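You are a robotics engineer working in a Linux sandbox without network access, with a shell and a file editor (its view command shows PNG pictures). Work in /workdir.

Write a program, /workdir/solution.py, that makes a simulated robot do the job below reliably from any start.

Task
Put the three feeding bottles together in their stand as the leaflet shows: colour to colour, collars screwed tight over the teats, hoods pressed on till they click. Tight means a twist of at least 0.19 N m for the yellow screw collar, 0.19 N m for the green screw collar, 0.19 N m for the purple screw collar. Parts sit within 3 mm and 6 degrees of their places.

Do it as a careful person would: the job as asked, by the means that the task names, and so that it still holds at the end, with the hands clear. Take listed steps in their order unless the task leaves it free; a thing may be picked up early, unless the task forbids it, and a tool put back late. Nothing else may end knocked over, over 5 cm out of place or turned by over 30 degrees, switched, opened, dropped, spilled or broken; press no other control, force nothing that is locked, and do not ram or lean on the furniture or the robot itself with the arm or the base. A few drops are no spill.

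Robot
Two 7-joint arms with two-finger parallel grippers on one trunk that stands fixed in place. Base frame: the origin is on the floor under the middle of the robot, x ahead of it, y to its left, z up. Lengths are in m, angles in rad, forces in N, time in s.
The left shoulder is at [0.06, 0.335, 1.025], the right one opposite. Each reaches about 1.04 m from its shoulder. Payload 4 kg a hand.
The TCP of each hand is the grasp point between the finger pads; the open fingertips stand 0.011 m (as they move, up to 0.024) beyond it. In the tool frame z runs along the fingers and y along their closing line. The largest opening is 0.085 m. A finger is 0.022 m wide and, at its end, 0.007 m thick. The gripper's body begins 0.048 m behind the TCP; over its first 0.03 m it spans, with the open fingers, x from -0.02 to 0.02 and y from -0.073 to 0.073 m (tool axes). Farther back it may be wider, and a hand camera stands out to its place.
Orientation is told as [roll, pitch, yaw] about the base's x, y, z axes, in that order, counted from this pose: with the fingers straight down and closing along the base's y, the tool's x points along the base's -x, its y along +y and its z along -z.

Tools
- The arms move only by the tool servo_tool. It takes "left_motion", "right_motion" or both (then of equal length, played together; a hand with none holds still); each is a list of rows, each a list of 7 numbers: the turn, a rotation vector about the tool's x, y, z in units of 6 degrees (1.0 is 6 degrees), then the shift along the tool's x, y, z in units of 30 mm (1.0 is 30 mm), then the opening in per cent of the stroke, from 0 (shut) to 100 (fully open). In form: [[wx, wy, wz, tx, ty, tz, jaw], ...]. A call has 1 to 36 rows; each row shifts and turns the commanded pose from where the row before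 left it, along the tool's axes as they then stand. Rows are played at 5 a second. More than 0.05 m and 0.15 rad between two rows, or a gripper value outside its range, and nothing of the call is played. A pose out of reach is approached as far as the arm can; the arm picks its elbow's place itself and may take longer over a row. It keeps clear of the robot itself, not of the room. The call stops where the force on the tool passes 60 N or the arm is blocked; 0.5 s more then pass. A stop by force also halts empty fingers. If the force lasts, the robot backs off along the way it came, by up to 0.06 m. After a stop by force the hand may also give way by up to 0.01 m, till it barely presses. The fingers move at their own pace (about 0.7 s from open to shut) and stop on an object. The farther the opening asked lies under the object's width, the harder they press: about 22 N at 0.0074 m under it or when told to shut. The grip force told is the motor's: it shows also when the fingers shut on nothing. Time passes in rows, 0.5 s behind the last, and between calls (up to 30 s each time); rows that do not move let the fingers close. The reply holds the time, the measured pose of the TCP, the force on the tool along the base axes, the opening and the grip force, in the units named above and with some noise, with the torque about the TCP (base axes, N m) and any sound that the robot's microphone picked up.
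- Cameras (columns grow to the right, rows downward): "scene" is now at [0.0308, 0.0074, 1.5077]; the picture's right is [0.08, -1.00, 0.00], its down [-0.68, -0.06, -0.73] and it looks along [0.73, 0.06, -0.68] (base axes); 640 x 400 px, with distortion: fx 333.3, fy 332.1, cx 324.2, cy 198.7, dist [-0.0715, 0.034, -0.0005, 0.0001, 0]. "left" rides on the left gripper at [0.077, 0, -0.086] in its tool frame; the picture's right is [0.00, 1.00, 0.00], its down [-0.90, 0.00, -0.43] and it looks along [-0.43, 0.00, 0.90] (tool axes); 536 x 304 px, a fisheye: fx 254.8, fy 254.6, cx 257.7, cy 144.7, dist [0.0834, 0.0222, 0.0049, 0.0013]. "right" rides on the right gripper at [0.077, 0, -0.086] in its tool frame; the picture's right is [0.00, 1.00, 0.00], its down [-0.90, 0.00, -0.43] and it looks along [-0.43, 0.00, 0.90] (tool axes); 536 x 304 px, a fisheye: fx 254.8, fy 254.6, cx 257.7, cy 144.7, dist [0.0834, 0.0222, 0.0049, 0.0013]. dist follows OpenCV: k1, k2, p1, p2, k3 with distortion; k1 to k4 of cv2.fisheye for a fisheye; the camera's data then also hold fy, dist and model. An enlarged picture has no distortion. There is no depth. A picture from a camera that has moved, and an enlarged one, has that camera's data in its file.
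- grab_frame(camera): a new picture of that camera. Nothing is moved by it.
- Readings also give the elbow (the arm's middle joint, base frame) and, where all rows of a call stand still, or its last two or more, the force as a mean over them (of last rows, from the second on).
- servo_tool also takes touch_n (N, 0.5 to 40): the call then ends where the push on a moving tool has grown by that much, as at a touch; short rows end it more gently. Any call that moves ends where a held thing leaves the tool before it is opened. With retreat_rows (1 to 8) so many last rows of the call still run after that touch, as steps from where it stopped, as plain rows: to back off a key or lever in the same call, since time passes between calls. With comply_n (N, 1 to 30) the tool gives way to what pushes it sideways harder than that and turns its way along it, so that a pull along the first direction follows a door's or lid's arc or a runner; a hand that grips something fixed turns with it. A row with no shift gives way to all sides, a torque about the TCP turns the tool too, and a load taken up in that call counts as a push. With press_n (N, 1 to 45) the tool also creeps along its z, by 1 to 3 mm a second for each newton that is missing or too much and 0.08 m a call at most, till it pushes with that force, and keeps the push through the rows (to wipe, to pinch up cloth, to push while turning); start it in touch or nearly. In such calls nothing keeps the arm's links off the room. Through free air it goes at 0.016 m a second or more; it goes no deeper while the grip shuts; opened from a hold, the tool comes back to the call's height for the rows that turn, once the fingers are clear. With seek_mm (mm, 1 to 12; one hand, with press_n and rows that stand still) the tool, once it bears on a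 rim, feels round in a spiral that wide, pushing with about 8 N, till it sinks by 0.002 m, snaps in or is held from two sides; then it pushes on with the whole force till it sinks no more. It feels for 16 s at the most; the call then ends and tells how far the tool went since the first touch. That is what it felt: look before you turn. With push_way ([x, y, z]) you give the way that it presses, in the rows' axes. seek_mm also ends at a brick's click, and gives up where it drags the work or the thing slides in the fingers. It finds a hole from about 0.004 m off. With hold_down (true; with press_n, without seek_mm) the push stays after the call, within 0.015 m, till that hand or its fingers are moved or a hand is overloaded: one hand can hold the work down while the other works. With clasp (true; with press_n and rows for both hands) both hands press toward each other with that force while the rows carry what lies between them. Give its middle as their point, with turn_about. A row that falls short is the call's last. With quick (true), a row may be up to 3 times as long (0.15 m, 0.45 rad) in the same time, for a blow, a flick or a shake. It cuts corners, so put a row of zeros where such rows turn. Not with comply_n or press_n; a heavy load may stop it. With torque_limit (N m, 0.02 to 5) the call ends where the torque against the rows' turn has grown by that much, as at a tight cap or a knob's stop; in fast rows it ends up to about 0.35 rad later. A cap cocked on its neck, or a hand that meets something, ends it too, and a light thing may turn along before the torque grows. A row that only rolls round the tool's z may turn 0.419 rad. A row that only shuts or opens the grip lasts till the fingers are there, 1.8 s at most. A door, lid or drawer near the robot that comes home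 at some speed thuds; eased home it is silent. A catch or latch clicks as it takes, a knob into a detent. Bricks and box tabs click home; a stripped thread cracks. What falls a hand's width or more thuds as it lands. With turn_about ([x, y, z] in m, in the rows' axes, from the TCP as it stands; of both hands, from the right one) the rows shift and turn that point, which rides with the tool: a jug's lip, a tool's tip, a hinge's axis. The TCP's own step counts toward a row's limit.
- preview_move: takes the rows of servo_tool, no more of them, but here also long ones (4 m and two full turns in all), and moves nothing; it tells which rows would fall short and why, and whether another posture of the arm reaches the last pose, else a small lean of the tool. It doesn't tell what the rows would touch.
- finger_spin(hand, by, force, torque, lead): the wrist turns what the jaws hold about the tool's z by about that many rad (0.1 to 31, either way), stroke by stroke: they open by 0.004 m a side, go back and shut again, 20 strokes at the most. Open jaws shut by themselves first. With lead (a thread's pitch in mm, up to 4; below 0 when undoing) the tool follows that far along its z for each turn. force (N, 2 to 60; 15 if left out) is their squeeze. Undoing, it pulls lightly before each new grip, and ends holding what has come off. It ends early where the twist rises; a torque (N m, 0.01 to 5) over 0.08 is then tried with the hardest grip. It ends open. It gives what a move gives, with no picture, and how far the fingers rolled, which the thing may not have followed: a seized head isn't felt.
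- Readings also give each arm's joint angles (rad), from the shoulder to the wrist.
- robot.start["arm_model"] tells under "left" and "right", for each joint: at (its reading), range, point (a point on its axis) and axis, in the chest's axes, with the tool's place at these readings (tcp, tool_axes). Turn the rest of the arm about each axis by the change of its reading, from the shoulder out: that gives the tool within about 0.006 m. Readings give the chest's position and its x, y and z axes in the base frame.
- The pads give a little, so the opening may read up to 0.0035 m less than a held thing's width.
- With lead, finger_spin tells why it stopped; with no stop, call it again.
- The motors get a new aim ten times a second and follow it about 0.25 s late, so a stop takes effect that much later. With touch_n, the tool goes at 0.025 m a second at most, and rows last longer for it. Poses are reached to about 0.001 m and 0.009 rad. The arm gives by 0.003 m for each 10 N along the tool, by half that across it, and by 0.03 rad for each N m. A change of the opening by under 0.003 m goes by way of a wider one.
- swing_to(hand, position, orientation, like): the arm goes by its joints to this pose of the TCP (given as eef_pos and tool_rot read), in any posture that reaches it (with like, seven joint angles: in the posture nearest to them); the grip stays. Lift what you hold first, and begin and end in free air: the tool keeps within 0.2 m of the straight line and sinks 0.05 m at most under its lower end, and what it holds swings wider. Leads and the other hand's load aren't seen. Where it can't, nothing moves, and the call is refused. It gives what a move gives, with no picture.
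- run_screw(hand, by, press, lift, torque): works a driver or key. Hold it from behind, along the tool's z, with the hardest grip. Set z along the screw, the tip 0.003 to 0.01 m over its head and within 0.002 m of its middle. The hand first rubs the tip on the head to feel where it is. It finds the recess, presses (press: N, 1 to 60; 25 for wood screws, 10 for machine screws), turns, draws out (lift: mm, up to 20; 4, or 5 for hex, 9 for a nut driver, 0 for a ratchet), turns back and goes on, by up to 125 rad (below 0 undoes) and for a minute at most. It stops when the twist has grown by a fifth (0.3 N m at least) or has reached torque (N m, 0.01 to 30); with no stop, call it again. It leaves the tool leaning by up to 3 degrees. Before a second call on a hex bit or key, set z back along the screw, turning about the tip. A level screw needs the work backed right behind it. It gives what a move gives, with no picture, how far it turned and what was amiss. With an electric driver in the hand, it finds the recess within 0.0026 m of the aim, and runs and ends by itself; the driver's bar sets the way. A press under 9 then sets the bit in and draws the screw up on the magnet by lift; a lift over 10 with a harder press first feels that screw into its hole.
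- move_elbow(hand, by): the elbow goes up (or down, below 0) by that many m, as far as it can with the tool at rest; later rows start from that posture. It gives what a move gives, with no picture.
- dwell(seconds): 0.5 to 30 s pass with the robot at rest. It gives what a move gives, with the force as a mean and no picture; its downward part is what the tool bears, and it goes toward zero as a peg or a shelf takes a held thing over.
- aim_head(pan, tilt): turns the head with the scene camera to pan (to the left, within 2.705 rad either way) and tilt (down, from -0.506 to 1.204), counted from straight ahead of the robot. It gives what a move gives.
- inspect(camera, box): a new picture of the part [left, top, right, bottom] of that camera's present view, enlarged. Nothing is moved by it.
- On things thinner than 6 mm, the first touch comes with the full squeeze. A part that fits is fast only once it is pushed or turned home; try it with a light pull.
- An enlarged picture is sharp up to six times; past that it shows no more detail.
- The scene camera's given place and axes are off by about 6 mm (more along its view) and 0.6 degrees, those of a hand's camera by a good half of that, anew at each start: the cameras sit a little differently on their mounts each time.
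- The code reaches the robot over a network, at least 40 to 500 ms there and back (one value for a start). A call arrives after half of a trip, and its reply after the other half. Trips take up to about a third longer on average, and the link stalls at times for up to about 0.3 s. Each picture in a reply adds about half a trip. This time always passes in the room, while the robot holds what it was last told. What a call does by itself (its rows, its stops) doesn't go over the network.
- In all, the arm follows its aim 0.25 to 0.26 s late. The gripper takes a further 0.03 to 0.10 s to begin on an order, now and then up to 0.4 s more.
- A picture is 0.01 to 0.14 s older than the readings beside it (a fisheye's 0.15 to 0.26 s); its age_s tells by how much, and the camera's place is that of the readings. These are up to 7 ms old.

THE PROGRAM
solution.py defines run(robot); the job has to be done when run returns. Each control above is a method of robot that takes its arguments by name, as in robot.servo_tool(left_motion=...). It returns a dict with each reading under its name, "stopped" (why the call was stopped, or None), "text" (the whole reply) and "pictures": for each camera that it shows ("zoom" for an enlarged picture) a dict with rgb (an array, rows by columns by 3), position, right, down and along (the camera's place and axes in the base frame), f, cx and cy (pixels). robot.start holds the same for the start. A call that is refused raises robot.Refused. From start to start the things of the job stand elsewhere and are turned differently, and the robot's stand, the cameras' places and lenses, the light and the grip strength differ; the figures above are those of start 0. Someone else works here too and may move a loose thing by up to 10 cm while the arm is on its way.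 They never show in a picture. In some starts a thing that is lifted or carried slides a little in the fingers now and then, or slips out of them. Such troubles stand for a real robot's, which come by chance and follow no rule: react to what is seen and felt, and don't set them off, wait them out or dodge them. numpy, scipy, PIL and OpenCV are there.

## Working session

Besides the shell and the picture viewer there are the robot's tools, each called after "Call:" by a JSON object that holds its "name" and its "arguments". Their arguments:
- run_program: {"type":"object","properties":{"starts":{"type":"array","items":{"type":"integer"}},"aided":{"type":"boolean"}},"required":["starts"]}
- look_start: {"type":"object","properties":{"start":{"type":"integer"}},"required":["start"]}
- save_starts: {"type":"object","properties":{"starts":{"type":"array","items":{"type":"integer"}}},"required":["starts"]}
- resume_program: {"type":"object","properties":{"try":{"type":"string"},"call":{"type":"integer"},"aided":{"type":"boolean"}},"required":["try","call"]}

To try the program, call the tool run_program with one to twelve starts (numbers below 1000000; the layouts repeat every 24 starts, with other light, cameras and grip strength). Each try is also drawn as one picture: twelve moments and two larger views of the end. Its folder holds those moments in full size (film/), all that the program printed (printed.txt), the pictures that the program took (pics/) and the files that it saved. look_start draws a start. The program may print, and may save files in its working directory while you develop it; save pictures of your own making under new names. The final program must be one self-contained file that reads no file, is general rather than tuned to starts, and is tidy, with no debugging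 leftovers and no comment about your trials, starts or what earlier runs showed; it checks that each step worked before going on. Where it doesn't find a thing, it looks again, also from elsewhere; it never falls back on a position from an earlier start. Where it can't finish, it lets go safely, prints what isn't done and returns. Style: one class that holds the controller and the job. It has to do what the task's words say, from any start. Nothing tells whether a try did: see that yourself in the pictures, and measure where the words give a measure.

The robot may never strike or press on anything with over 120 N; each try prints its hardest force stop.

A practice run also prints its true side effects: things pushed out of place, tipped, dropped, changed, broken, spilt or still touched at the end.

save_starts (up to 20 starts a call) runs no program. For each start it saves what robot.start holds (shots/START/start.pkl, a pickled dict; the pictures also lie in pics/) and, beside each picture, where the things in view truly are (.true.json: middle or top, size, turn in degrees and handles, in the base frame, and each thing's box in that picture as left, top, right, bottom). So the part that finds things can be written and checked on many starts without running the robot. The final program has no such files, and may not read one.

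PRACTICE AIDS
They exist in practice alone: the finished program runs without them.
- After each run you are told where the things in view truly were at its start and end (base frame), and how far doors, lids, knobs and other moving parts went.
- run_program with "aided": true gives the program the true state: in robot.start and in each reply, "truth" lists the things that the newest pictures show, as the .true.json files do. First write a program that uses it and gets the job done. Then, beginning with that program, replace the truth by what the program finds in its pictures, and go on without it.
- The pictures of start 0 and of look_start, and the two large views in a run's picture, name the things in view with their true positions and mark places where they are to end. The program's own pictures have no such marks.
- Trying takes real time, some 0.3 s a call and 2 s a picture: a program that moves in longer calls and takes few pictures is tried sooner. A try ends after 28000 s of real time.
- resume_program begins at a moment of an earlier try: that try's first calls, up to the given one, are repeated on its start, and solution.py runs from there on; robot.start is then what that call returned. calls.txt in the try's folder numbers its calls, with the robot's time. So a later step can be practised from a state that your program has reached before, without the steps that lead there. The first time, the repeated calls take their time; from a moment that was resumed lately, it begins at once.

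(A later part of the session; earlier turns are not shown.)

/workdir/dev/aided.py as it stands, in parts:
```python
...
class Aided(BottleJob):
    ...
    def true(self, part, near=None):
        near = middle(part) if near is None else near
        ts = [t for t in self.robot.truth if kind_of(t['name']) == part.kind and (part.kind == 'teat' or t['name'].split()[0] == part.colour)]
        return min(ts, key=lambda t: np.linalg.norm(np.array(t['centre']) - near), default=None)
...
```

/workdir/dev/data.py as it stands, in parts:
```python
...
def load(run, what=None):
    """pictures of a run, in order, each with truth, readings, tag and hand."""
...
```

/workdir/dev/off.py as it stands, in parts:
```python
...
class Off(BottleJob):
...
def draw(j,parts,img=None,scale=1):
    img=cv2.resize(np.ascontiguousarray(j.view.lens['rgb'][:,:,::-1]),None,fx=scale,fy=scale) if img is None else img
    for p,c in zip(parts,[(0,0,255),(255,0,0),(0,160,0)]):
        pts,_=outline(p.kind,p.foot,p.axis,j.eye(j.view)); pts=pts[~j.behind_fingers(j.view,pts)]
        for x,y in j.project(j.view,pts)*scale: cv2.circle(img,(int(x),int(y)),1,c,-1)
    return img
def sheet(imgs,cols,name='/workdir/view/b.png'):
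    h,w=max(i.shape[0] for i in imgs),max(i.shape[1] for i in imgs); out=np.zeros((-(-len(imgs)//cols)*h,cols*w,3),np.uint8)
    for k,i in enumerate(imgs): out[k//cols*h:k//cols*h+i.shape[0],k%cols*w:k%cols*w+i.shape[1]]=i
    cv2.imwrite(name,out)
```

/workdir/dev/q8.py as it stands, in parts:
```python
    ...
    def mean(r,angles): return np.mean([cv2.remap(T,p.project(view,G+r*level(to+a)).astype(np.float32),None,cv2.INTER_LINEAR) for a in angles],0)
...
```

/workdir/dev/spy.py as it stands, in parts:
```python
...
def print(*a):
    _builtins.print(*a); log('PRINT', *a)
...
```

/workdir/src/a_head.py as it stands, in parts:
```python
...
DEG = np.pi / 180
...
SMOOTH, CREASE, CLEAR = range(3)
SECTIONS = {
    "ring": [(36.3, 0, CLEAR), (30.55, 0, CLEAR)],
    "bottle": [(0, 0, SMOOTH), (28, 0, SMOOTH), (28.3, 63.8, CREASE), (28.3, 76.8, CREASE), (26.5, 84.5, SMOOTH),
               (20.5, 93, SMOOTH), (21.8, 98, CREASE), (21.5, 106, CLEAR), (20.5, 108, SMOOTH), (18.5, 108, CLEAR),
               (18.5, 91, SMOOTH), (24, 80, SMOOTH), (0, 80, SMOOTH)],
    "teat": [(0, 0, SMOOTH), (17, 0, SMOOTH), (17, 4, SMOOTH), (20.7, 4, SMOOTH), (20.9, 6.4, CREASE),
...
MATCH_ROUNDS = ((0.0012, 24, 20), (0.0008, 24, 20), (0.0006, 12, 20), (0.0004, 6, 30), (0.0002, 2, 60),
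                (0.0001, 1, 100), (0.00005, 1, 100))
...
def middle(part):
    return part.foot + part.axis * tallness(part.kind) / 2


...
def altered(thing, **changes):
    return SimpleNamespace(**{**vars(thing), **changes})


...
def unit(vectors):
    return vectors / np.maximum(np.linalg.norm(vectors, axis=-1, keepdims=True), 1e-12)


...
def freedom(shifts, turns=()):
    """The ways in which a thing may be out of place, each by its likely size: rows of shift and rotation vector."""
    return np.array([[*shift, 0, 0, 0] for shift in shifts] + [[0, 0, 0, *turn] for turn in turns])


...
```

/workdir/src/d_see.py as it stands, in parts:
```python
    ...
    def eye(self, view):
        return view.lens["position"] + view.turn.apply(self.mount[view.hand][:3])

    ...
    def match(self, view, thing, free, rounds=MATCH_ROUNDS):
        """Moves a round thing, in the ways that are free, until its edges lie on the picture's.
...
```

```bash
cd /workdir; cat dev/spy.py dev/real.py dev/off.py dev/stats.py dev/L.py dev/drop.py dev/sub.py dev/pics.py; cat /tmp/v2.py; ls -la /tmp/grips.pkl; ls runs | tail -30; df -h . | tail -1
```

```text
# ---------------------------------------------------------------- development only
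import json as _json, time as _time, builtins as _builtins, traceback as _tb
np.set_printoptions(precision=4, suppress=True, linewidth=220)
_LOG = open('log.txt', 'w')
def log(*a): _builtins.print(*a, file=_LOG, flush=True)
def print(*a):
    _builtins.print(*a); log('PRINT', *a)
class Spy:
    """Logs every call; keeps the truth of each picture."""
    def __init__(s, robot):
        s.robot = robot; s.start = robot.start; s.Refused = robot.Refused; s.n = 0; s.truth = []; s.all = {}
        s.t0 = _time.time(); s.tf = open('truth.jsonl', 'w'); s.last = robot.start; s.keep(robot.start)
    def keep(s, r):
        tr = r.get('truth')
        if tr:
            if isinstance(tr, dict): tr = tr.get('things', tr)
            s.truth = tr
        if r.get('pictures'):
            s.tf.write(_json.dumps({'n': s.n, 'truth': tr or [], 'read': {k: v for k, v in s.last.items() if k.startswith(('left_', 'right_', 'clock'))}}, default=lambda o: np.asarray(o).tolist()) + '\n'); s.tf.flush()
    def __getattr__(s, name):
        f = getattr(s.robot, name)
        def call(**k):
            s.n += 1
            try: r = f(**k)
            except s.robot.Refused as e:
                log(f'#{s.n} {name} REFUSED {e}'); s.n -= 1; raise
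            if 'left_eef_pos' in r: s.last = r
            s.keep(r)
            hands = [h for h in ('left', 'right') if h + '_motion' in k or k.get('hand') == h]
            opt = {a: (np.round(b, 3).tolist() if not isinstance(b, (str, bool)) else b) for a, b in k.items() if 'motion' not in a and a != 'hand'}
            std = ('clock', 'left_', 'right_', 'chest', 'head')
            extra = [l[:150] for l in r['text'].split('\n') if not l.startswith(std) and 'joints allow' not in l and l != r.get('stopped') and l.strip()]
            if name in ('grab_frame', 'inspect'): log(f'#{s.n} {name} {opt}'); return r
            if name == 'preview_move': log(f'#{s.n} preview {hands} {extra}'); return r
            for h in hands or ['left', 'right']:
                R = Rotation.from_euler('xyz', r[h + '_tool_rot']).as_matrix() @ np.diag([-1., 1, -1])
                hd = np.degrees(np.arctan2(R[0, 1], -R[1, 1])); ln = np.degrees(np.arctan2(R[2, 0], -R[2, 2]))
                log(f"#{s.n} [{r['clock']:.1f}|{_time.time()-s.t0:.0f}] {name[:5]} {h[0]} n={len(k.get(h+'_motion', []))}", r[h + '_eef_pos'], f"h{hd:.1f} l{ln:.1f} r{np.degrees(R[2,1]):.1f}", 'F', r[h + '_contact_force'], 'T', r[h + '_torque'], 'o', r[h + '_opening'], 'g', r[h + '_gripper_force'], 'q', np.round(r[h + '_joint angles'], 2).tolist(), opt or '', (r['stopped'] or '')[:90], extra or '')
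            return r
        return call

HALF = {'bottle': .054, 'teat': .0221, 'collar': .0105, 'hood': .023}
def kind_of(n): return 'teat' if 'wide teat' in n else 'collar' if 'screw collar' in n else 'hood' if 'bottle hood' in n else 'bottle' if 'feeding bottle' in n and n.split()[0] in COLOURS else None
class Noted(BottleJob):
    def note(self, text, found=None):
        if found is not None and self.robot.truth:
            ts = [t for t in self.robot.truth if kind_of(t['name']) == found.kind and (found.kind == 'teat' or t['name'].split()[0] == found.colour)]
            t = min(ts, key=lambda t: np.linalg.norm(t['centre'] - middle(found)), default=None)
            text += ' | no truth' if t is None else f" | ERR {((found.foot + found.axis * HALF[found.kind] - t['centre']) * 1e3).round(1)} tilt {t.get('tilt')}"
        if found is not None:
            self.robot.tf.write(_json.dumps({'n': -self.robot.n, 'tag': dict(what=text.split()[0], kind=found.kind, colour=found.colour, foot=found.foot, axis=found.axis, mount=self.mount, white=self.white, table=self.table, rings=self.rings)}, default=lambda o: np.asarray(o).tolist()) + '\n'); self.robot.tf.flush()
        log('NOTE', re.sub(r'(\d\.\d)\d{2,3}(?=[ \]])', r'\1', text) if text.split()[0] in ('LOCATE', 'GRIP', 'SEATED', 'INSERT', 'RING') else text)
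import re
def run(robot):
    job = Noted(Spy(robot))
    try: MAIN(job)
    except Exception: print(_tb.format_exc()[-900:])
    print('clock', job.state['clock'], 'troubles', job.troubles)
def MAIN(job): job.run()
"""offline: the real perception code on logged pictures"""
import sys; sys.path.insert(0,'/workdir/dev'); sys.path.insert(0,'/workdir')
from data import *
import types
for f in ('a_head','c_move','d_see','e_job'): SRC=globals().get('SRC','')+open(f'/workdir/src/{f}.py').read()
exec(SRC)
HALF = {'bottle': .054, 'teat': .0221, 'collar': .0105, 'hood': .023}
def kind_of(n): return 'teat' if 'wide teat' in n else 'collar' if 'screw collar' in n else 'hood' if 'bottle hood' in n else 'bottle' if 'feeding bottle' in n and n.split()[0] in COLOURS else None
class Off(BottleJob):
    def note(s,*a): s.notes.append(a)
    def __init__(s,d,tag=None):
        t=tag or d['tag']; super().__init__(SimpleNamespace(start=d['read'])); s.notes=[]
        s.mount={h:np.array(v) for h,v in t['mount'].items()}; s.white={h:np.array(v) for h,v in t['white'].items()}; s.table=t['table']; s.rings={c:np.array(v) for c,v in t['rings'].items()}
        lens=dict(d); lens['position']=np.array(d['position']); s.hand=hand=d['hand']; tcp,tool=s.frame(hand)
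        s.view=SimpleNamespace(hand=hand,lens=lens,whole='dist' in d,turn=Rotation.from_matrix(np.array([d['right'],d['down'],d['along']]).T),tcp=tcp,tool=tool,edges=None,opening=d['read'][hand+'_opening'],rgb=np.float32(d['rgb']/s.white[hand]))
    def picture(s,*a): return s.view
def part_of(d):
    t=d['tag']; return SimpleNamespace(kind=t['kind'],colour=t['colour'],foot=np.array(t['foot']),axis=np.array(t['axis']),level=False,rims=[])
def true_of(d,part):
    ts=[t for t in d['truth'] if kind_of(t['name'])==part.kind and (part.kind=='teat' or t['name'].split()[0]==part.colour)]
    return min(ts,key=lambda t:np.linalg.norm(t['centre']-middle(part)),default=None)
def draw(j,parts,img=None,scale=1):
    img=cv2.resize(np.ascontiguousarray(j.view.lens['rgb'][:,:,::-1]),None,fx=scale,fy=scale) if img is None else img
    for p,c in zip(parts,[(0,0,255),(255,0,0),(0,160,0)]):
        pts,_=outline(p.kind,p.foot,p.axis,j.eye(j.view)); pts=pts[~j.behind_fingers(j.view,pts)]
        for x,y in j.project(j.view,pts)*scale: cv2.circle(img,(int(x),int(y)),1,c,-1)
    return img
def sheet(imgs,cols,name='/workdir/view/b.png'):
    h,w=max(i.shape[0] for i in imgs),max(i.shape[1] for i in imgs); out=np.zeros((-(-len(imgs)//cols)*h,cols*w,3),np.uint8)
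    for k,i in enumerate(imgs): out[k//cols*h:k//cols*h+i.shape[0],k%cols*w:k%cols*w+i.shape[1]]=i
    cv2.imwrite(name,out)
import sys,re,glob,collections,numpy as np
np.set_printoptions(precision=2,suppress=True,linewidth=200)
def vec(s): return np.array([float(x) for x in s.split()])
S=collections.defaultdict(list); hops=collections.defaultdict(list); tw=[]
for f in sorted(sum([glob.glob(f'/workdir/runs/{a}*/log.txt') for a in sys.argv[1:]],[])):
    run=f.split('/')[-2]; L=open(f).read().split('\n'); cur=None; n=0; T=[]; line=[]
    for l in L:
        m=re.match(r'#(\d+)',l); n=int(m[1]) if m else n
        if l.startswith('NOTE FIT'): cur=[l.split()[3],0,run,n]; hops[cur[0]].append(cur)
        if l.startswith('NOTE INSERT'): cur[1]+=1; S['gap',cur[0]].append(vec(re.search(r'gap \[(.*?)\]',l)[1])[2])
        if l.startswith('NOTE TIGHTEN'): T.append([])
        if l.startswith('NOTE stroke'): T[-1].append(float(l.split()[-1]))
        k=re.search(r'bottle|teat|collar|hood',l)
        if l.startswith(('NOTE LOCATE','NOTE FOUND','NOTE SEATED')): S['score',l.split()[1],k[0]].append((float(re.search(r'score (-?[\d.]+\d)',l)[1]),run[4:],n))
        if l.startswith('NOTE GRIP'):
            S['score','GRIP',k[0]].append((float(re.search(r'\] (-?[\d.]+) slid',l)[1]),run[4:],n))
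            if 'SLID' in l: line.append(f'slid:{k[0]}#{n}')
        if l.startswith('NOTE SEATED') and 'False' in l: line.append(f'askew:{k[0]}#{n}')
        if l.startswith('PRINT Trouble'): line.append(f'T#{n}')
        e=re.search(r'ERR \[(.*?)\]',l)
        if e: S['err',l.split()[1],k[0]].append(vec(e[1]))
    print(run,'steps',[len(t) for t in T],'last',[t[-1] for t in T if t],*line[:14])
for k in sorted(S):
    v=S[k]
    if k[0]=='score': print(*k,len(v),'median %.2f'%np.median([x[0] for x in v]),'low',*[f'{a}({b}#{c})' for a,b,c in sorted(v)[:3]])
    if k[0]=='err': print(*k,'rms',np.sqrt(np.mean(np.square(v),0)),'max',np.abs(v).max(0))
    if k[0]=='gap': print(*k,dict(sorted(collections.Counter(np.round(v).astype(int).tolist()).items())))
for k,v in hops.items(): print('hops',k,dict(sorted(collections.Counter(c[1] for c in v).items())),*[f'{c[2][4:]}#{c[3]}' for c in v if c[1]>3])
import sys,re,glob
"""L.py run [from to] : compact log"""
run=sys.argv[1]; a,b=(int(sys.argv[2]),int(sys.argv[3])) if len(sys.argv)>3 else (0,10**9); opts=sys.argv[4] if len(sys.argv)>4 else ''
n=0
for l in open(glob.glob(f'/workdir/runs/{run}*/log.txt')[0]):
    m=re.match(r'#(\d+)',l); n=int(m[1]) if m else n
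    if not a<=n<=b: continue
    if 'q' not in opts: l=re.sub(r' q \[[^\]]*\]','',l)
    if 't' not in opts: l=re.sub(r' T \[[^\]]*\]','',l)
    if 'f' not in opts: l=re.sub(r' F \[[^\]]*\]','',l)
    l=l.replace(', ',' ').replace('servo ','').replace("'",''); l=re.sub(r'(?<![0-9])0\.','.',l); l=re.sub(r'\|\d+\]',']',l); l=re.sub(r' +',' ',l)
    print(l.rstrip()[:260])
def MAIN(job):
    """plain drop tests: the fingers are opened over the counter"""
    job.get_ready(); job.survey()
    rng = np.random.default_rng(int(job.rings['green'][0] * 1e5))
    order = [job.parts[i] for i in rng.permutation(len(job.parts))]
    for part in [p for p in order if p.kind != 'bottle']:
        try:
            plan = job.plan_carry(part, job.seat(part.kind, 'green'), [])
            if not plan.cost < 8: continue
            hand = plan.hand; home = part.foot.copy()
            job.pick(hand, part, plan.pick, job.seat(part.kind, 'green'), [])
            height = rng.choice([0.07, 0.2, 0.2]); speed = rng.choice([0.012, 0.044])
            here = job.pose(hand); here[2] += job.table + height - job.held_part().foot[2]
            way = unit((job.rings['green'] - home) * [1, 1, 0]); 
            job.go(hand, here, rest=2); job.held = None
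            tool = job.frame(hand)[1]; row = [0, 0, 0, *map(float, tool.T @ way * speed / 0.03)]
            if height < 0.1: row = [0, 0, 0, *map(float, tool.T @ way * min(speed, 0.012) / 0.03)]; speed = min(speed, 0.012)
            job.jaw[hand] = STROKE
            job.command(job.robot.servo_tool, **{hand + '_motion': [row + [0]] + [row + [100]] * 2 + [[0] * 6 + [100]] * 8})
            job.withdraw(hand); job.observe(hand, home, job.pose(hand)); job.picture(hand)
            ts = [t for t in job.robot.truth if kind_of(t['name']) == part.kind and (part.kind == 'teat' or t['name'].split()[0] == part.colour)]
            ts = [t for t in ts if not any(o is not part and np.linalg.norm(middle(o) - t['centre']) < 0.008 for o in job.parts)]
            t = min(ts, key=lambda t: np.linalg.norm(t['centre'] - home), default=None)
            print('DROP', part.kind, height, speed, 'gone' if t is None else f"moved {apart(np.array(t['centre']), home):.3f} z {t['centre'][2]} tilt {t['tilt']}")
            if t is None: job.forget(part); continue
            job.picture(hand, np.array(t['centre']), tallness(part.kind) / 2 + 0.04); job.note('DROPPED', part)
            part.foot = np.array(t['centre']) - HALF[part.kind] * UP
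        except RuntimeError as e:
            log('trouble', e); job.attempt(lambda: [job.clear(h) for h in HANDS])
    for hand in HANDS:
        for pose in job.survey_poses(hand):
            job.travel(hand, pose, rest=2); job.picture(hand); job.note('AFTER', job.parts[0])
def sub(f,a,b):
    f='/workdir/'+f; s=open(f).read(); assert s.count(a)==1,(f,s.count(a),a); open(f,'w').write(s.replace(a,b))
def between(f,a,b,new):
    f='/workdir/'+f; s=open(f).read(); i=s.index(a); k=s.index(b,i) if b else len(s); open(f,'w').write(s[:i]+new+s[k:])
"""pics.py run n1 n2 ... : montage of the pictures taken at these logged call numbers (a-b for ranges)"""
import sys,glob,re,os; sys.path.insert(0,'/workdir')
from mont import mont
def files(run):
    d=glob.glob(f'/workdir/runs/{run}*')[0]
    fs=[f for f in sorted(glob.glob(d+'/pics/*.png'),key=lambda f:int(os.path.basename(f).split('_')[0])) if not os.path.basename(f).startswith('000')]
    ns=[int(m) for m in re.findall(r'#(\d+) (?:grab_frame|inspect) \{',open(d+'/log.txt').read())]
    return dict(zip(ns,fs))
if __name__=='__main__':
    out=[];lab=[]
    for a in sys.argv[3:]:
        if 'start' in a: F=files(a); run=a; continue
        lo,hi=map(int,(a.split('-')*2)[:2])
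        for n in F:
            if lo<=n<=hi: out.append(F[n]); lab.append(f'{run} #{n}')
    mont(out,'/workdir/view/b.png',int(sys.argv[1]),float(sys.argv[2]),lab)
exec(open('/workdir/dev/off.py').read())
import pickle
runs=[os.path.basename(p) for p in sorted(glob.glob('/workdir/runs/026_*'))]
S=[]
for r in runs:
    L=open(f'/workdir/runs/{r}/log.txt').read()
    first={int(n) for n in re.findall(r'#(\d+) inspect[^\n]*\nNOTE GRIP \w+ FIRST',L)}
    hop={int(n) for n in re.findall(r'#(\d+) servo[^\n]*\nNOTE INSERT',L)}
    base=None
    for d in load(r,['GRIP']):
        j=Off(d); p=part_of(d)
        if d['n'] in first: base=((p.foot-j.view.tcp)@j.view.tool,p.axis@j.view.tool,d['n']); 
        if any(base[2]<h<d['n'] for h in hop): continue
        t=true_of(d,p); p.foot=j.view.tcp+j.view.tool@base[0]; p.axis=j.view.tool@base[1]
        if t is None or abs(t['tilt']-tilt(p)/DEG)>1.2 or np.linalg.norm(t['centre']-middle(p))>.0025: continue
        d['first']=d['n'] in first; d['part']=p; d['lean']=np.degrees(np.arctan2(base[1][0],-base[1][2])); del d['truth']; S.append(d)
pickle.dump(S,open('/tmp/grips.pkl','wb'))
import collections; print(collections.Counter((d['part'].kind,round(d['lean']/6)*6) for d in S))
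R=np.arange(14,31,.25)/1e3; H=np.arange(-4,112,1)/1e3; out=[]
for lo,hi in ((-3,9),(9,15),(15,21),(21,50)):
  M=np.zeros((len(H),len(R))); n=0
  for d in S:
    p=d['part']
    if p.kind!='bottle' or not lo<d['lean']<=hi: continue
    j=Off(d); F=cv2.GaussianBlur(edge_field(j.view.rgb),(0,0),1); a=np.linspace(0,2*np.pi,90,endpoint=False); u=unit(np.cross(p.axis,[1,0,0])); v=np.cross(p.axis,u)
    o=np.outer(np.cos(a),u)+np.outer(np.sin(a),v); P=p.foot+H[:,None,None,None]*p.axis+R[None,:,None,None]*o
    px=j.project(j.view,P); al=unit(np.roll(px,-1,2)-np.roll(px,1,2)); db=np.stack([al[...,1]**2-al[...,0]**2,-2*al[...,0]*al[...,1]],-1)
    M+=dot(look_up(F,px),db).mean(-1); n+=1
  M/=n; pk=np.argwhere((M==cv2.dilate(M,np.ones((5,5))))&(M>.12)); print(lo,hi,n,[(round(R[k]*1e3,1),int(H[i]*1e3),round(M[i,k],2)) for i,k in pk].__repr__().replace('np.float64',''))
  out.append(cv2.resize(np.uint8(np.clip(M[::-1]*500,0,255)),None,fx=3,fy=5,interpolation=cv2.INTER_NEAREST))
cv2.imwrite('/workdir/view/b.png',np.hstack(out))
-rw-r--r-- 1 agent agent 450014411 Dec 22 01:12 /tmp/grips.pkl
020_start0
021_start0
022_start18
022_start4
023_start21
023_start4
023_start7
024_start1
024_start10
024_start11
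024_start22
024_start3
024_start6
025_start1
025_start10
025_start11
025_start22
025_start6
026_start24
026_start25
026_start27
026_start29
026_start30
026_start33
026_start36
026_start38
026_start39
026_start40
026_start41
026_start44
/dev/vda        252G  4.1G   78G   5% /
```

```bash
cd /workdir; cat > /tmp/v3.py <<'EOF'
exec(open('/workdir/dev/off.py').read())
import pickle,collections,sys
S=[d for d in pickle.load(open('/tmp/grips.pkl','rb')) if d['part'].kind=='bottle']
rng=np.random.default_rng(0)
S=[S[i] for i in rng.permutation(len(S))[:70]]
base=list(SECTIONS['bottle'])
V={'old':base,
 'rim':[(0, 0, SMOOTH), (27.9, 0, CLEAR)]+base[2:],
 'rim2':[(0, 0, SMOOTH), (27.9, 0, CLEAR),(28.4, 63.9, CLEAR), (28.4, 76.9, CLEAR), (26.5, 84.5, SMOOTH),(20.5, 93, SMOOTH), (21.6, 97.3, CREASE), (21.5, 105, CLEAR), (20.5, 108, CREASE), (18.5, 108, CLEAR),(18.5, 91, SMOOTH), (24, 80, SMOOTH), (0, 80, SMOOTH)],
}
for name in sys.argv[1:]:
    SECTIONS['bottle']=V[name]; R=[]
    for d in S:
        j=Off(d); view=j.view; part=d['part']; ahead,across,along=view.tool.T
        sight=unit(middle(part)-j.eye(view))
        still=j.match(view,part,freedom(0.0005*np.array([across,np.cross(across,sight)])))
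        slid=j.match(view,part,freedom([0.004*ahead,0.0006*across,0.004*along],[5*DEG*across,3*DEG*np.cross(across,part.axis)]))
        t=np.cross(part.axis,slid.axis)@view.tool/DEG
        R.append([d['lean'],still.score,slid.score/still.score,t[1],np.hypot(t[0],t[2]),np.linalg.norm((slid.foot-part.foot)[:2])*1e3])
    R=np.array(R)
    for lo,hi in ((-3,9),(9,15),(15,21),(21,50)):
        r=R[(R[:,0]>lo)&(R[:,0]<=hi)]
        print(name,lo,hi,len(r),'still %.2f'%np.median(r[:,1]),'ratio med %.2f max %.2f'%(np.median(r[:,2]),r[:,2].max()),'n>1.15',(r[:,2]>1.15).sum(),'turn rms',np.sqrt((r[:,3:6]**2).mean(0)).round(2),'max',np.abs(r[:,3:6]).max(0).round(1))
EOF
time (python3 /tmp/v3.py old & python3 /tmp/v3.py rim rim2; wait)
```

```text
old -3 9 17 still 0.51 ratio med 1.07 max 1.10 n>1.15 0 turn rms [0.35 0.09 0.35] max [0.5 0.2 0.7]
old 9 15 7 still 0.47 ratio med 1.07 max 1.13 n>1.15 0 turn rms [0.15 0.13 0.46] max [0.2 0.2 0.8]
old 15 21 18 still 0.43 ratio med 1.04 max 1.11 n>1.15 0 turn rms [0.13 0.11 0.39] max [0.3 0.2 0.8]
old 21 50 28 still 0.38 ratio med 1.09 max 1.58 n>1.15 9 turn rms [1.47 0.24 2.11] max [3.1 0.5 3.9]
rim -3 9 17 still 0.46 ratio med 1.08 max 1.14 n>1.15 0 turn rms [0.31 0.1  0.33] max [0.5 0.2 0.6]
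rim 9 15 7 still 0.42 ratio med 1.07 max 1.13 n>1.15 0 turn rms [0.06 0.13 0.53] max [0.1 0.2 1. ]
rim 15 21 18 still 0.40 ratio med 1.03 max 1.10 n>1.15 0 turn rms [1.05 0.2  1.47] max [3.3 0.7 4.6]
rim 21 50 28 still 0.34 ratio med 1.09 max 1.70 n>1.15 10 turn rms [1.82 0.31 2.74] max [5.3 0.7 9. ]
rim2 -3 9 17 still 0.42 ratio med 1.04 max 1.08 n>1.15 0 turn rms [0.11 0.12 0.37] max [0.2 0.2 0.7]
rim2 9 15 7 still 0.39 ratio med 1.07 max 1.12 n>1.15 0 turn rms [0.07 0.1  0.54] max [0.1 0.2 1. ]
rim2 15 21 18 still 0.36 ratio med 1.02 max 1.09 n>1.15 0 turn rms [0.11 0.15 0.35] max [0.2 0.3 0.6]
rim2 21 50 28 still 0.29 ratio med 1.07 max 1.50 n>1.15 9 turn rms [1.04 0.28 1.83] max [2.8 0.6 3.8]
real	3m23.143s
user	4m38.658s
sys	0m13.730s
```

```bash
cd /workdir; cat > /tmp/v4.py <<'EOF'
exec(open('/workdir/dev/off.py').read())
import pickle,collections,sys
S=[d for d in pickle.load(open('/tmp/grips.pkl','rb')) if d['part'].kind=='bottle' and d['lean']>21]
pickle.dump(S,open('/tmp/grips_b24.pkl','wb'))
rng=np.random.default_rng(0); out=[]
for i in rng.permutation(len(S))[:24]:
    d=S[i]; j=Off(d); view=j.view; part=d['part']; ahead,across,along=view.tool.T
    sight=unit(middle(part)-j.eye(view))
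    still=j.match(view,part,freedom(0.0005*np.array([across,np.cross(across,sight)])))
    slid=j.match(view,part,freedom([0.004*ahead,0.0006*across,0.004*along],[5*DEG*across,3*DEG*np.cross(across,part.axis)]))
    t=np.cross(part.axis,slid.axis)@view.tool/DEG
    print(i,d['run'] if 'run' in d else '',d['n'],d['first'],round(d['lean'],1),round(still.score,2),round(slid.score,2),t.round(1),((slid.foot-part.foot)@view.tool*1e3).round(1))
    if slid.score>1.15*still.score and len(out)<6:
        out+= [np.ascontiguousarray(view.lens['rgb'][:,:,::-1]),draw(j,[still]),draw(j,[slid])]
sheet(out,3)
EOF
python3 /tmp/v4.py
```

```text
5 026_start24 92 False 24.1 0.35 0.46 [-0.2 -0.8 -0.1] [-0.5 -0.2 -0.8]
30 026_start27 85 False 24.4 0.4 0.4 [0.4 3.7 0.2] [ 3.7 -0.5  2.9]
60 026_start36 140 False 24.3 0.34 0.37 [ 0.2 -0.1  0.1] [ 0.3 -0.3 -0.3]
16 026_start24 160 False 24.0 0.29 0.46 [0.3 1.  0.1] [ 2.4 -0.7 -0.3]
61 026_start36 167 True 24.5 0.35 0.38 [ 0.2 -0.2  0.1] [-0.  -0.4 -0.4]
68 026_start39 80 False 24.0 0.36 0.38 [0.1 2.4 0. ] [2.3 0.4 2.1]
34 026_start27 108 False 24.4 0.42 0.42 [0.3 2.7 0.1] [ 2.8 -0.2  2. ]
23 026_start25 126 True 24.1 0.44 0.46 [-0.1 -0.3 -0. ] [-0.3  0.1 -0.4]
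47 026_start30 94 False 24.5 0.48 0.48 [0.1 0.1 0.1] [ 0.4 -0.4  0.3]
8 026_start24 107 False 24.1 0.27 0.32 [-0.4  3.7 -0.2] [5.3 0.5 2.1]
36 026_start27 127 False 24.2 0.46 0.49 [ 0.1 -0.1  0. ] [-0.5 -0.5  0.2]
70 026_start39 98 True 23.9 0.32 0.35 [ 0.5 -0.4  0.2] [-0.5 -0.8 -0.6]
73 026_start39 110 False 23.9 0.37 0.41 [-0.1  1.9 -0.1] [3.3 0.2 1.5]
45 026_start30 84 False 24.5 0.45 0.48 [-0.   1.2 -0. ] [ 2.2 -0.5  0.6]
4 026_start24 82 False 24.1 0.29 0.41 [-0.2 -0.5 -0.1] [ 0.2  0.1 -0.6]
58 026_start36 107 False 24.2 0.44 0.41 [-0.4  1.9 -0.2] [3.7 1.1 0.8]
42 026_start27 157 False 24.2 0.44 0.39 [0.6 3.4 0.2] [ 3.9 -1.2  2.7]
19 026_start25 68 False 24.3 0.42 0.51 [ 0.2 -0.2  0.1] [ 0.2 -0.4 -0.4]
20 026_start25 71 False 24.3 0.37 0.43 [ 0.1 -0.3  0. ] [-0.4 -0.  -0.9]
64 026_start36 180 False 24.5 0.37 0.41 [-0.5  2.3 -0.2] [1.7 0.8 2.6]
39 026_start27 141 False 24.2 0.38 0.37 [-0.1  4.5 -0.1] [4.6 0.4 3.7]
44 026_start30 81 False 24.5 0.43 0.44 [0.1 0.  0. ] [ 0.2  0.  -0.1]
27 026_start27 72 True 24.4 0.4 0.4 [ 0.1 -0.   0. ] [-0.  -0.2 -0. ]
10 026_start24 117 False 24.1 0.36 0.4 [-0.2 -0.7 -0.1] [-0.4 -0.1 -0.9]
```

View /workdir/view/b.png

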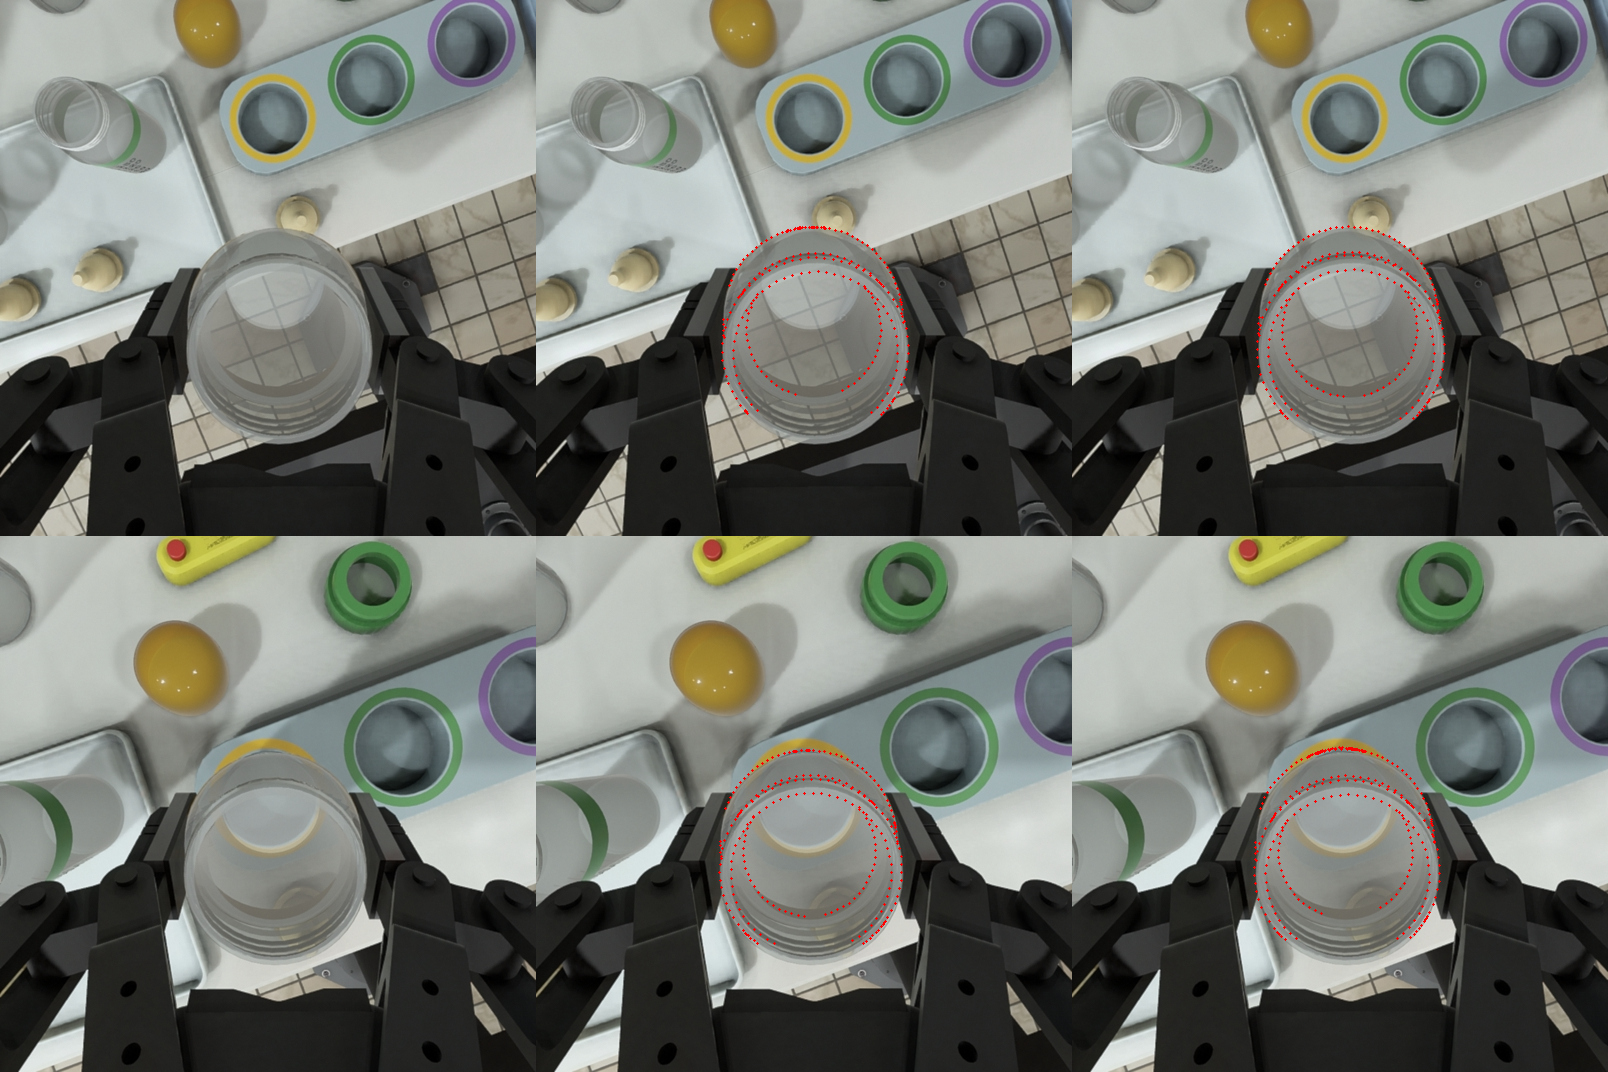

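```bash
cd /workdir; cat > /tmp/v5.py <<'EOF'
import os; os.environ['OMP_NUM_THREADS']='1'; os.environ['OPENBLAS_NUM_THREADS']='1'
exec(open('/workdir/dev/off.py').read())
cv2.setNumThreads(1)
import pickle,collections,sys
S=pickle.load(open('/tmp/grips_b24.pkl','rb'))
rng=np.random.default_rng(0)
S=[S[i] for i in rng.permutation(len(S))[:36]]
base=list(SECTIONS['bottle'])
V={'old':base,
 'rim':[(0, 0, SMOOTH), (27.9, 0, CLEAR)]+base[2:],
 'rim2':[(0, 0, SMOOTH), (27.9, 0, CLEAR),(28.4, 63.9, CLEAR), (28.4, 76.9, CLEAR), (26.5, 84.5, SMOOTH),(20.5, 93, SMOOTH), (21.6, 97.3, CREASE), (21.5, 105, CLEAR), (20.5, 108, CREASE), (18.5, 108, CLEAR),(18.5, 91, SMOOTH), (24, 80, SMOOTH), (0, 80, SMOOTH)],
}
for name in sys.argv[1:]:
    SECTIONS['bottle']=V[name]; R=[]; rng=np.random.default_rng(1)
    for d in S:
        j=Off(d); view=j.view; true=d['part']; ahead,across,along=view.tool.T
        row=[]
        for moved in (0,1):
            part=true
            if moved:
                Rr=Rotation.from_rotvec(across*rng.uniform(-8,8)*DEG); c=view.tcp+0.005*along
                part=altered(true,foot=c+Rr.apply(true.foot-c)+rng.uniform(-.004,.004)*ahead+rng.uniform(-.005,.005)*along,axis=Rr.apply(true.axis))
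            sight=unit(middle(part)-j.eye(view))
            still=j.match(view,part,freedom([0.0005*across,0.0005*np.cross(across,sight),0.0008*sight]))
            free=freedom([0.004*ahead,0.0006*across,0.004*along],[5*DEG*across,3*DEG*np.cross(across,part.axis)])
            slid=j.match(view,part,free); slid2=j.match(view,part,free,MATCH_ROUNDS[2:]); 
            for s in (slid,slid2,max(slid,slid2,key=lambda s:s.score)):
                f=s if s.score>1.15*still.score else still
                row.append(np.linalg.norm((f.foot-true.foot)[:2])*1e3)
        R.append(row)
    R=np.array(R)
    print(name,'median',np.median(R,0).round(1),'>1.5mm',(R>1.5).sum(0),'max',R.max(0).round(1))
EOF
time (python3 /tmp/v5.py old rim & python3 /tmp/v5.py rim2; wait)
```

```text
rim2 median [0.4 0.4 0.4 0.8 0.7 0.7] >1.5mm [5 5 5 9 9 8] max [4.2 4.2 4.2 9.  8.9 9. ]
old median [0.3 0.4 0.4 0.8 0.8 0.8] >1.5mm [ 2  2  4 12 11 12] max [ 3.5  1.9  3.5  9.  15.7 15.7]
rim median [0.4 0.4 0.4 1.4 1.  1. ] >1.5mm [ 6  6  7 18 15 15] max [ 4.8  3.8  4.8 13.  12.8 13. ]
real	3m23.297s
user	5m36.005s
sys	0m10.794s
```

```bash
cd /workdir; python3 dev/L.py 026_start24 76 125 tf | grep -v inspect | cut -c1-230
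```

```text
NOTE GRIP bottle SLID still [.0 .0 .0] .31 slid [ 1.4 -1.8 1.8] turned [1.1 1.6 .4] .36 | ERR [ 1.6 .2 -1.7] tilt 2
#77 [185.0] l n=1 [.6066 .1275 1.0217] h-20.8 l19.8 r.3 F [.5 -.1 -.5] T [.01 .02 .01] o .0555 g 33.3
#78 [186.4] l n=2 [.6059 .1275 1.0159] h-20.9 l19.9 r.2 F [.0 -.4 -.4] T [-.03 .0 -.01] o .0555 g 33.7 {touch_n: 4}
#79 [187.8] l n=2 [.6071 .1265 1.01] h-20.9 l19.8 r.2 F [.0 .8 -.1] T [-.01 -.01 .02] o .0555 g 33.2 {touch_n: 4}
#80 [190.2] l n=19 [.6073 .127 1.0049] h-20.8 l19.8 r.3 F [1.4 -1.1 .5] T [-.02 .01 -.04] o .0555 g 33.3 {touch_n: 3} stopped in row 7 (left hand): the force on the tool changed by as much as was asked; the c
NOTE INSERT bottle gap [ .5 -.1 19.7] force [1.4 -1.1 .5]
#81 [191.9] l n=4 [.6066 .1283 1.0236] h-20.8 l19.8 r.2 F [-.4 -.6 -.9] T [-.01 .0 .0] o .0555 g 33.6
NOTE GRIP bottle SLID still [1.4 .2 1.0 ] .22 slid [10.7 -.0 2.0] turned [-.1 4.69 .0] .34 | ERR [ 7.5 -2.1 -.3] tilt 4
#83 [195.6] l n=2 [.6025 .1278 1.0216] h-20.5 l15.2 r-.1 F [.4 .4 -.7] T [.0 .01 .03] o .0555 g 33.9
#84 [197.0] l n=2 [.6015 .129 1.0137] h-20.5 l15.2 r-.0 F [-.2 -.6 -.5] T [-.02 .02 .02] o .0555 g 33.2 {touch_n: 4}
#85 [198.4] l n=2 [.6019 .1276 1.0092] h-20.5 l15.2 r-.0 F [.5 .3 -.5] T [.0 .0 .01] o .0555 g 32.9 {touch_n: 4}
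#86 [200.5] l n=19 [.602 .128 1.0062] h-20.5 l15.2 r-.0 F [.2 .8 .6] T [-.04 .0 .0] o .0555 g 33.3 {touch_n: 3} stopped in row 6 (left hand): the force on the tool changed by as much as was asked; the c
NOTE INSERT bottle gap [-.2 -.4 21.9] force [.2 .8 .6]
#87 [202.3] l n=4 [.6016 .1269 1.0219] h-20.5 l15.2 r-.0 F [-.4 .0 .1] T [.02 -.01 .01] o .0555 g 33.5
#88 [204.1] l n=4 [.6042 .1283 1.051] h-20.5 l15.2 r-.0 F [.6 .0 -.4] T [-.01 -.01 .02] o .0555 g 33.1
#89 [206.3] l n=6 [.6017 .1278 1.1206] h-20.5 l15.2 r-.0 F [-.6 .8 -.6] T [.01 .0 -.03] o .0555 g 33.9
#90 [209.7] l n=12 [.5084 .1653 1.1186] h-20.8 l19.8 r-.2 F [-.5 -.3 .4] T [.01 -.01 -.02] o .0555 g 33.5
NOTE RING yellow [.6 .1 .9] moved [-.0 .2 .2] score .90
NOTE GRIP bottle SLID still [-.2 -.2 -.1] .15 slid [-15.9 1.7 -5.7] turned [-1.1 -9.4 -.4] .46 | ERR [.7 .3 .7] tilt 4
#93 [215.8] l n=9 [.6088 .13 1.1206] h-20.5 l24.7 r-.0 F [.2 -.1 .3] T [.0 .01 -.03] o .0555 g 33.9
#94 [221.0] l n=11 [.6058 .1269 1.0267] h-20.5 l24.8 r.1 F [-.8 .5 -.9] T [-.02 .0 .0] o .0555 g 33.6 {touch_n: 4}
NOTE GRIP bottle SLID still [.0 .3 .0] .39 slid [ 2.8 -1.3 .4] turned [.8 1.4 .4 ] .45 | ERR [ 1.3 -. .8] tilt 1
#96 [224.2] l n=1 [.6064 .1279 1.0202] h-21.1 l23.4 r.2 F [-.7 -.6 .1] T [.03 .04 -.02] o .0555 g 33.8
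#97 [225.6] l n=2 [.6052 .129 1.0117] h-21.1 l23.2 r.2 F [.0 .3 -.4] T [-.02 .03 .05] o .0555 g 33.3 {touch_n: 4}
#98 [227.0] l n=2 [.6055 .1289 1.0084] h-21.1 l23.2 r.2 F [-.1 .7 -1.2] T [.05 .0 -.03] o .0555 g 33.4 {touch_n: 4}
#99 [228.9] l n=19 [.6056 .1291 1.0046] h-21.0 l23.5 r.2 F [1.8 .2 -.3] T [-.08 -.21 .04] o .0555 g 33.5 {touch_n: 3} stopped in row 5 (left hand): the force on the tool changed by as much as was asked; the c
NOTE INSERT bottle gap [ .2 .8 21.8] force [1.8 .2 -.3]
#100 [230.8] l n=4 [.6052 .1298 1.0209] h-21.1 l23.2 r.2 F [-.5 -.1 .1] T [-.02 .04 .01] o .0555 g 33.4
NOTE GRIP bottle SLID still [-.7 .6 -.5] .32 slid [2.7 1.3 2.5 ] turned [-.6 3.1 -.23 ] .40 | ERR [ 1.4 -.8 -.5] tilt 1
#102 [234.0] l n=1 [.6082 .1284 1.0211] h-20.5 l20.0 r-.4 F [-.1 -.9 -1.0] T [.03 .04 -.01] o .0555 g 33.5
#103 [235.5] l n=2 [.608 .129 1.0149] h-20.5 l20.1 r-.4 F [.2 .7 -.6] T [.03 .0 .0] o .0555 g 33.9 {touch_n: 4}
#104 [236.9] l n=2 [.6078 .1277 1.0105] h-20.5 l20.1 r-.4 F [-.5 .7 .0] T [.02 -.03 -.02] o .0555 g 33.6 {touch_n: 4}
#105 [239.2] l n=19 [.6077 .1292 1.0047] h-20.5 l20.1 r-.3 F [1.0 -.6 .3] T [.03 -.04 .04] o .0555 g 33.3 {touch_n: 3} stopped in row 7 (left hand): the force on the tool changed by as much as was asked; the c
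NOTE INSERT bottle gap [ 1.2 .5 20.3 ] force [1.0 -.6 .3]
#106 [241.0] l n=4 [.6075 .1289 1.0231] h-20.4 l20.1 r-.3 F [-.8 .5 -.5] T [-.01 .02 -.01] o .0555 g 34.0
NOTE GRIP bottle still [ .0 -.0 .0] .29 slid [8.6 .2 2.3] turned [-.1 4.3 -.0] .33 | ERR [ 1.7 -1.1 -.5] tilt 4
#108 [244.7] l n=2 [.604 .1277 1.015] h-20.4 l20.1 r-.3 F [-.4 -.1 -.1] T [-.02 .0 .02] o .0555 g 33.1 {touch_n: 4}
#109 [246.0] l n=2 [.6064 .1295 1.0101] h-20.4 l20.1 r-.3 F [-1.3 .3 -.8] T [.01 -.02 .03] o .0555 g 33.3 {touch_n: 4}
#110 [248.3] l n=19 [.606 .129 1.0051] h-20.4 l20.1 r-.2 F [-.8 -.1 .4] T [-.02 .04 -.03] o .0555 g 33.4 {touch_n: 3} stopped in row 6 (left hand): the force on the tool changed by as much as was asked; the c
NOTE INSERT bottle gap [-.5 .2 20.7 ] force [-.8 -.1 .4]
#111 [250.1] l n=4 [.6069 .1282 1.0229] h-20.4 l20.2 r-.3 F [.0 -.1 -.2] T [-.02 .02 .04] o .0555 g 33.2
NOTE GRIP bottle still [ .1 -.3 .1] .31 slid [ 8.9 -.8 2.7] turned [.2 4.2 .0] .34 | ERR [ 2.1 -.8 -.7] tilt 4
#113 [253.8] l n=2 [.6069 .1306 1.0151] h-20.4 l20.1 r-.3 F [-.7 -.3 -.5] T [-.02 -.02 .01] o .0555 g 33.3 {touch_n: 4}
#114 [255.1] l n=2 [.607 .1305 1.0098] h-20.4 l20.1 r-.3 F [-.1 .0 -.5] T [.0 .0 .0] o .0555 g 33.6 {touch_n: 4}
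#115 [257.3] l n=19 [.6069 .1301 1.0052] h-20.5 l20.1 r-.3 F [-.4 -.9 .9] T [.0 .02 .04] o .0555 g 33.6 {touch_n: 3} stopped in row 6 (left hand): the force on the tool changed by as much as was asked; the c
NOTE INSERT bottle gap [ .4 1.4 20.8 ] force [-.4 -.9 .9]
#116 [259.0] l n=4 [.6067 .1298 1.0227] h-20.4 l20.2 r-.3 F [-.3 -.2 -.3] T [-.01 .04 -.01] o .0555 g 33.5
NOTE GRIP bottle SLID still [ .4 -.3 .3] .24 slid [1.5 .9 5.1] turned [-1.3 2.8 -.4] .32 | ERR [ 2.5 -1. -5.3] tilt 4
#118 [262.2] l n=1 [.6072 .1297 1.0257] h-20.5 l17.1 r.0 F [.3 -.9 -.7] T [-.03 -.02 .04] o .0555 g 33.8
#119 [263.7] l n=2 [.6077 .1294 1.02] h-20.5 l17.2 r.0 F [-.1 -.8 -.6] T [-.01 .01 .0] o .0555 g 33.7 {touch_n: 4}
#120 [265.1] l n=2 [.6076 .1292 1.0143] h-20.5 l17.2 r.0 F [.7 .3 -.4] T [.01 .01 -.02] o .0555 g 33.0 {touch_n: 4}
#121 [267.7] l n=19 [.6076 .1278 1.0049] h-20.5 l17.2 r.0 F [-.4 .4 .1] T [.02 -.02 -.01] o .0555 g 33.9 {touch_n: 3} stopped in row 8 (left hand): the force on the tool changed by as much as was asked; the c
NOTE INSERT bottle gap [-.1 -1.7 16.0] force [-.4 .4 .1]
#122 [269.9] l n=5 [.6069 .1276 1.0272] h-20.5 l17.2 r.0 F [.3 -.1 -.6] T [.03 .01 .02] o .0555 g 33.8
NOTE GRIP bottle SLID still [.0 .1 .0] .21 slid [11.6 -2.5 -1.9] turned [2.2 3.7 .6] .31 | ERR [ 9. -3. .2] tilt 7
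#124 [273.2] l n=1 [.601 .1309 1.0215] h-20.8 l13.6 r.1 F [.6 -.8 -.2] T [-.02 -.01 .01] o .0555 g 33.6
#125 [274.6] l n=2 [.6026 .131 1.0137] h-20.8 l13.5 r.1 F [.5 -.4 -.1] T [.05 -.04 .01] o .0555 g 33.3 {touch_n: 4}
```

```bash
cd /workdir; grep -l "slipped\|left the tool" runs/*/log.txt; for r in 026_start30 026_start36 023_start7; do n=$(grep -B3 "slipped" runs/$r/log.txt | grep -o '^#[0-9]*' | tail -1 | tr -d '#'); echo == $r $n; python3 dev/L.py $r $((n-7)) $n f | grep -v inspect| cut -c1-210; done
```

```text
runs/019_start13/log.txt
runs/019_start7/log.txt
runs/023_start7/log.txt
runs/026_start30/log.txt
runs/026_start36/log.txt
== 026_start30 184
NOTE LOCATE teat moved [-.3 .4 .2] tilt .0 level True score .70 | ERR [-. .2 -.7] tilt 0
#178 [364.1] l n=5 [.6806 .5031 .9443] h35.2 l30.1 r-.1 F [.7 .1 .0] o .0503 g .1 {touch_n: 4}
#179 [365.3] l n=3 [.6805 .5031 .9329] h35.2 l30.1 r-.1 F [.2 -.3 .7] o .0503 g .0 {touch_n: 4}
#180 [366.8] l n=1 [.6804 .5031 .9334] h35.4 l29.9 r.2 F [.5 -.6 -.6] o .0326 g 24.8
NOTE GRIP teat FIRST still [ .1 -.3 .0] .52 slid [ .7 -.2 -.8 ] turned [-.0 -.0 -.0] .60 | ERR [.2 .3 .2] tilt 0
#182 [368.9] l n=3 [.6804 .5033 .9542] h35.4 l29.9 r.2 F [.3 .1 -.1] o .0326 g 24.5
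#183 [372.8] l n=16 [.6801 .5023 1.1187] h35.4 l30.1 r-.2 F [-.4 .2 .4] o .0321 g 24.5
#184 [375.2] l n=33 [.6323 .4227 1.1181] h31.7 l30.1 r.1 F [.7 .1 -.2] o .0 g 20.7 stopped in row 10 (left hand): the held thing left the tool; the commanded pose is now the [heard: thud]
PRINT Trouble: the teat slipped out of the fingers.
== 026_start36 200
#193 [419.0] l n=10 [.5949 .3385 .9848] h.6 l12.2 r.0 F [-.5 .6 1.0] o .0496 g .0 {touch_n: 4}
NOTE LOCATE teat moved [-.1 -.2 .1] tilt .0 level True score .62 | ERR [-.4 .1 -.5] tilt 0
#195 [422.2] l n=5 [.5956 .3411 .9476] h.6 l12.2 r.0 F [.2 .0 -.3] o .0496 g .0 {touch_n: 4}
#196 [423.5] l n=3 [.5958 .3404 .9359] h.6 l12.2 r.0 F [.0 .3 1.4] o .0496 g .1 {touch_n: 4}
#197 [424.8] l n=1 [.5959 .3404 .9362] h.6 l12.2 r.0 F [-.4 -.2 -.5] o .0321 g 33.9
NOTE GRIP teat FIRST still [ .0 -.0 .0] .44 slid [ .0 .0 -.1] turned [-.2 -.0 -.0] .44 | ERR [-.4 -.8 -.6] tilt 0
#199 [427.3] l n=3 [.5969 .3406 .9562] h.6 l12.2 r.0 F [-1.0 -.2 1.1] o .0321 g 34.2
#200 [431.2] l n=16 [.5943 .3404 1.1201] h.6 l12.2 r.0 F [.0 -.3 -.1] o .0 g 26.9 [heard: thud]
PRINT Trouble: the teat slipped out of the fingers.
== 023_start7 182
NOTE LOCATE teat moved [-.6 -.0 .0] tilt .0 level True score .66 | ERR [-.6 -.2 -.6] tilt 0
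#176 [352.8] l n=5 [.5413 .5235 .9447] h72.1 l30.1 r.0 F [-.3 -.3 -.2] o .0497 g .1 {touch_n: 4}
#177 [354.1] l n=3 [.5409 .5266 .9331] h72.1 l30.1 r.0 F [.2 -.3 -.7] o .0497 g .1 {touch_n: 4}
#178 [355.4] l n=1 [.5409 .5265 .9332] h72.1 l30.1 r.0 F [1.0 .0 .2] o .0323 g 39.0
NOTE GRIP teat still [ .2 .0 -.2] .59 slid [ .3 -.0 -.4] turned [.2 .0 .1] .59 | ERR [ .3 -.2 -.7] tilt 0
#180 [357.8] l n=3 [.5411 .5267 .9528] h72.1 l30.1 r.0 F [-.5 .8 -1.1] o .0323 g 38.7
#181 [360.1] l n=8 [.5398 .5269 1.1176] h72.1 l30.0 r.1 F [-.4 .8 -.2] o .0323 g 38.8
#182 [362.2] l n=18 [.5228 .3346 1.1198] h30.3 l29.9 r.0 F [.0 -1.9 -.1] o .0 g 25.8 stopped in row 8 (left hand): the held thing left the tool; the commanded pose is now the [heard: thud thud thud thud]
PRINT Trouble: the teat slipped out of the fingers.
```

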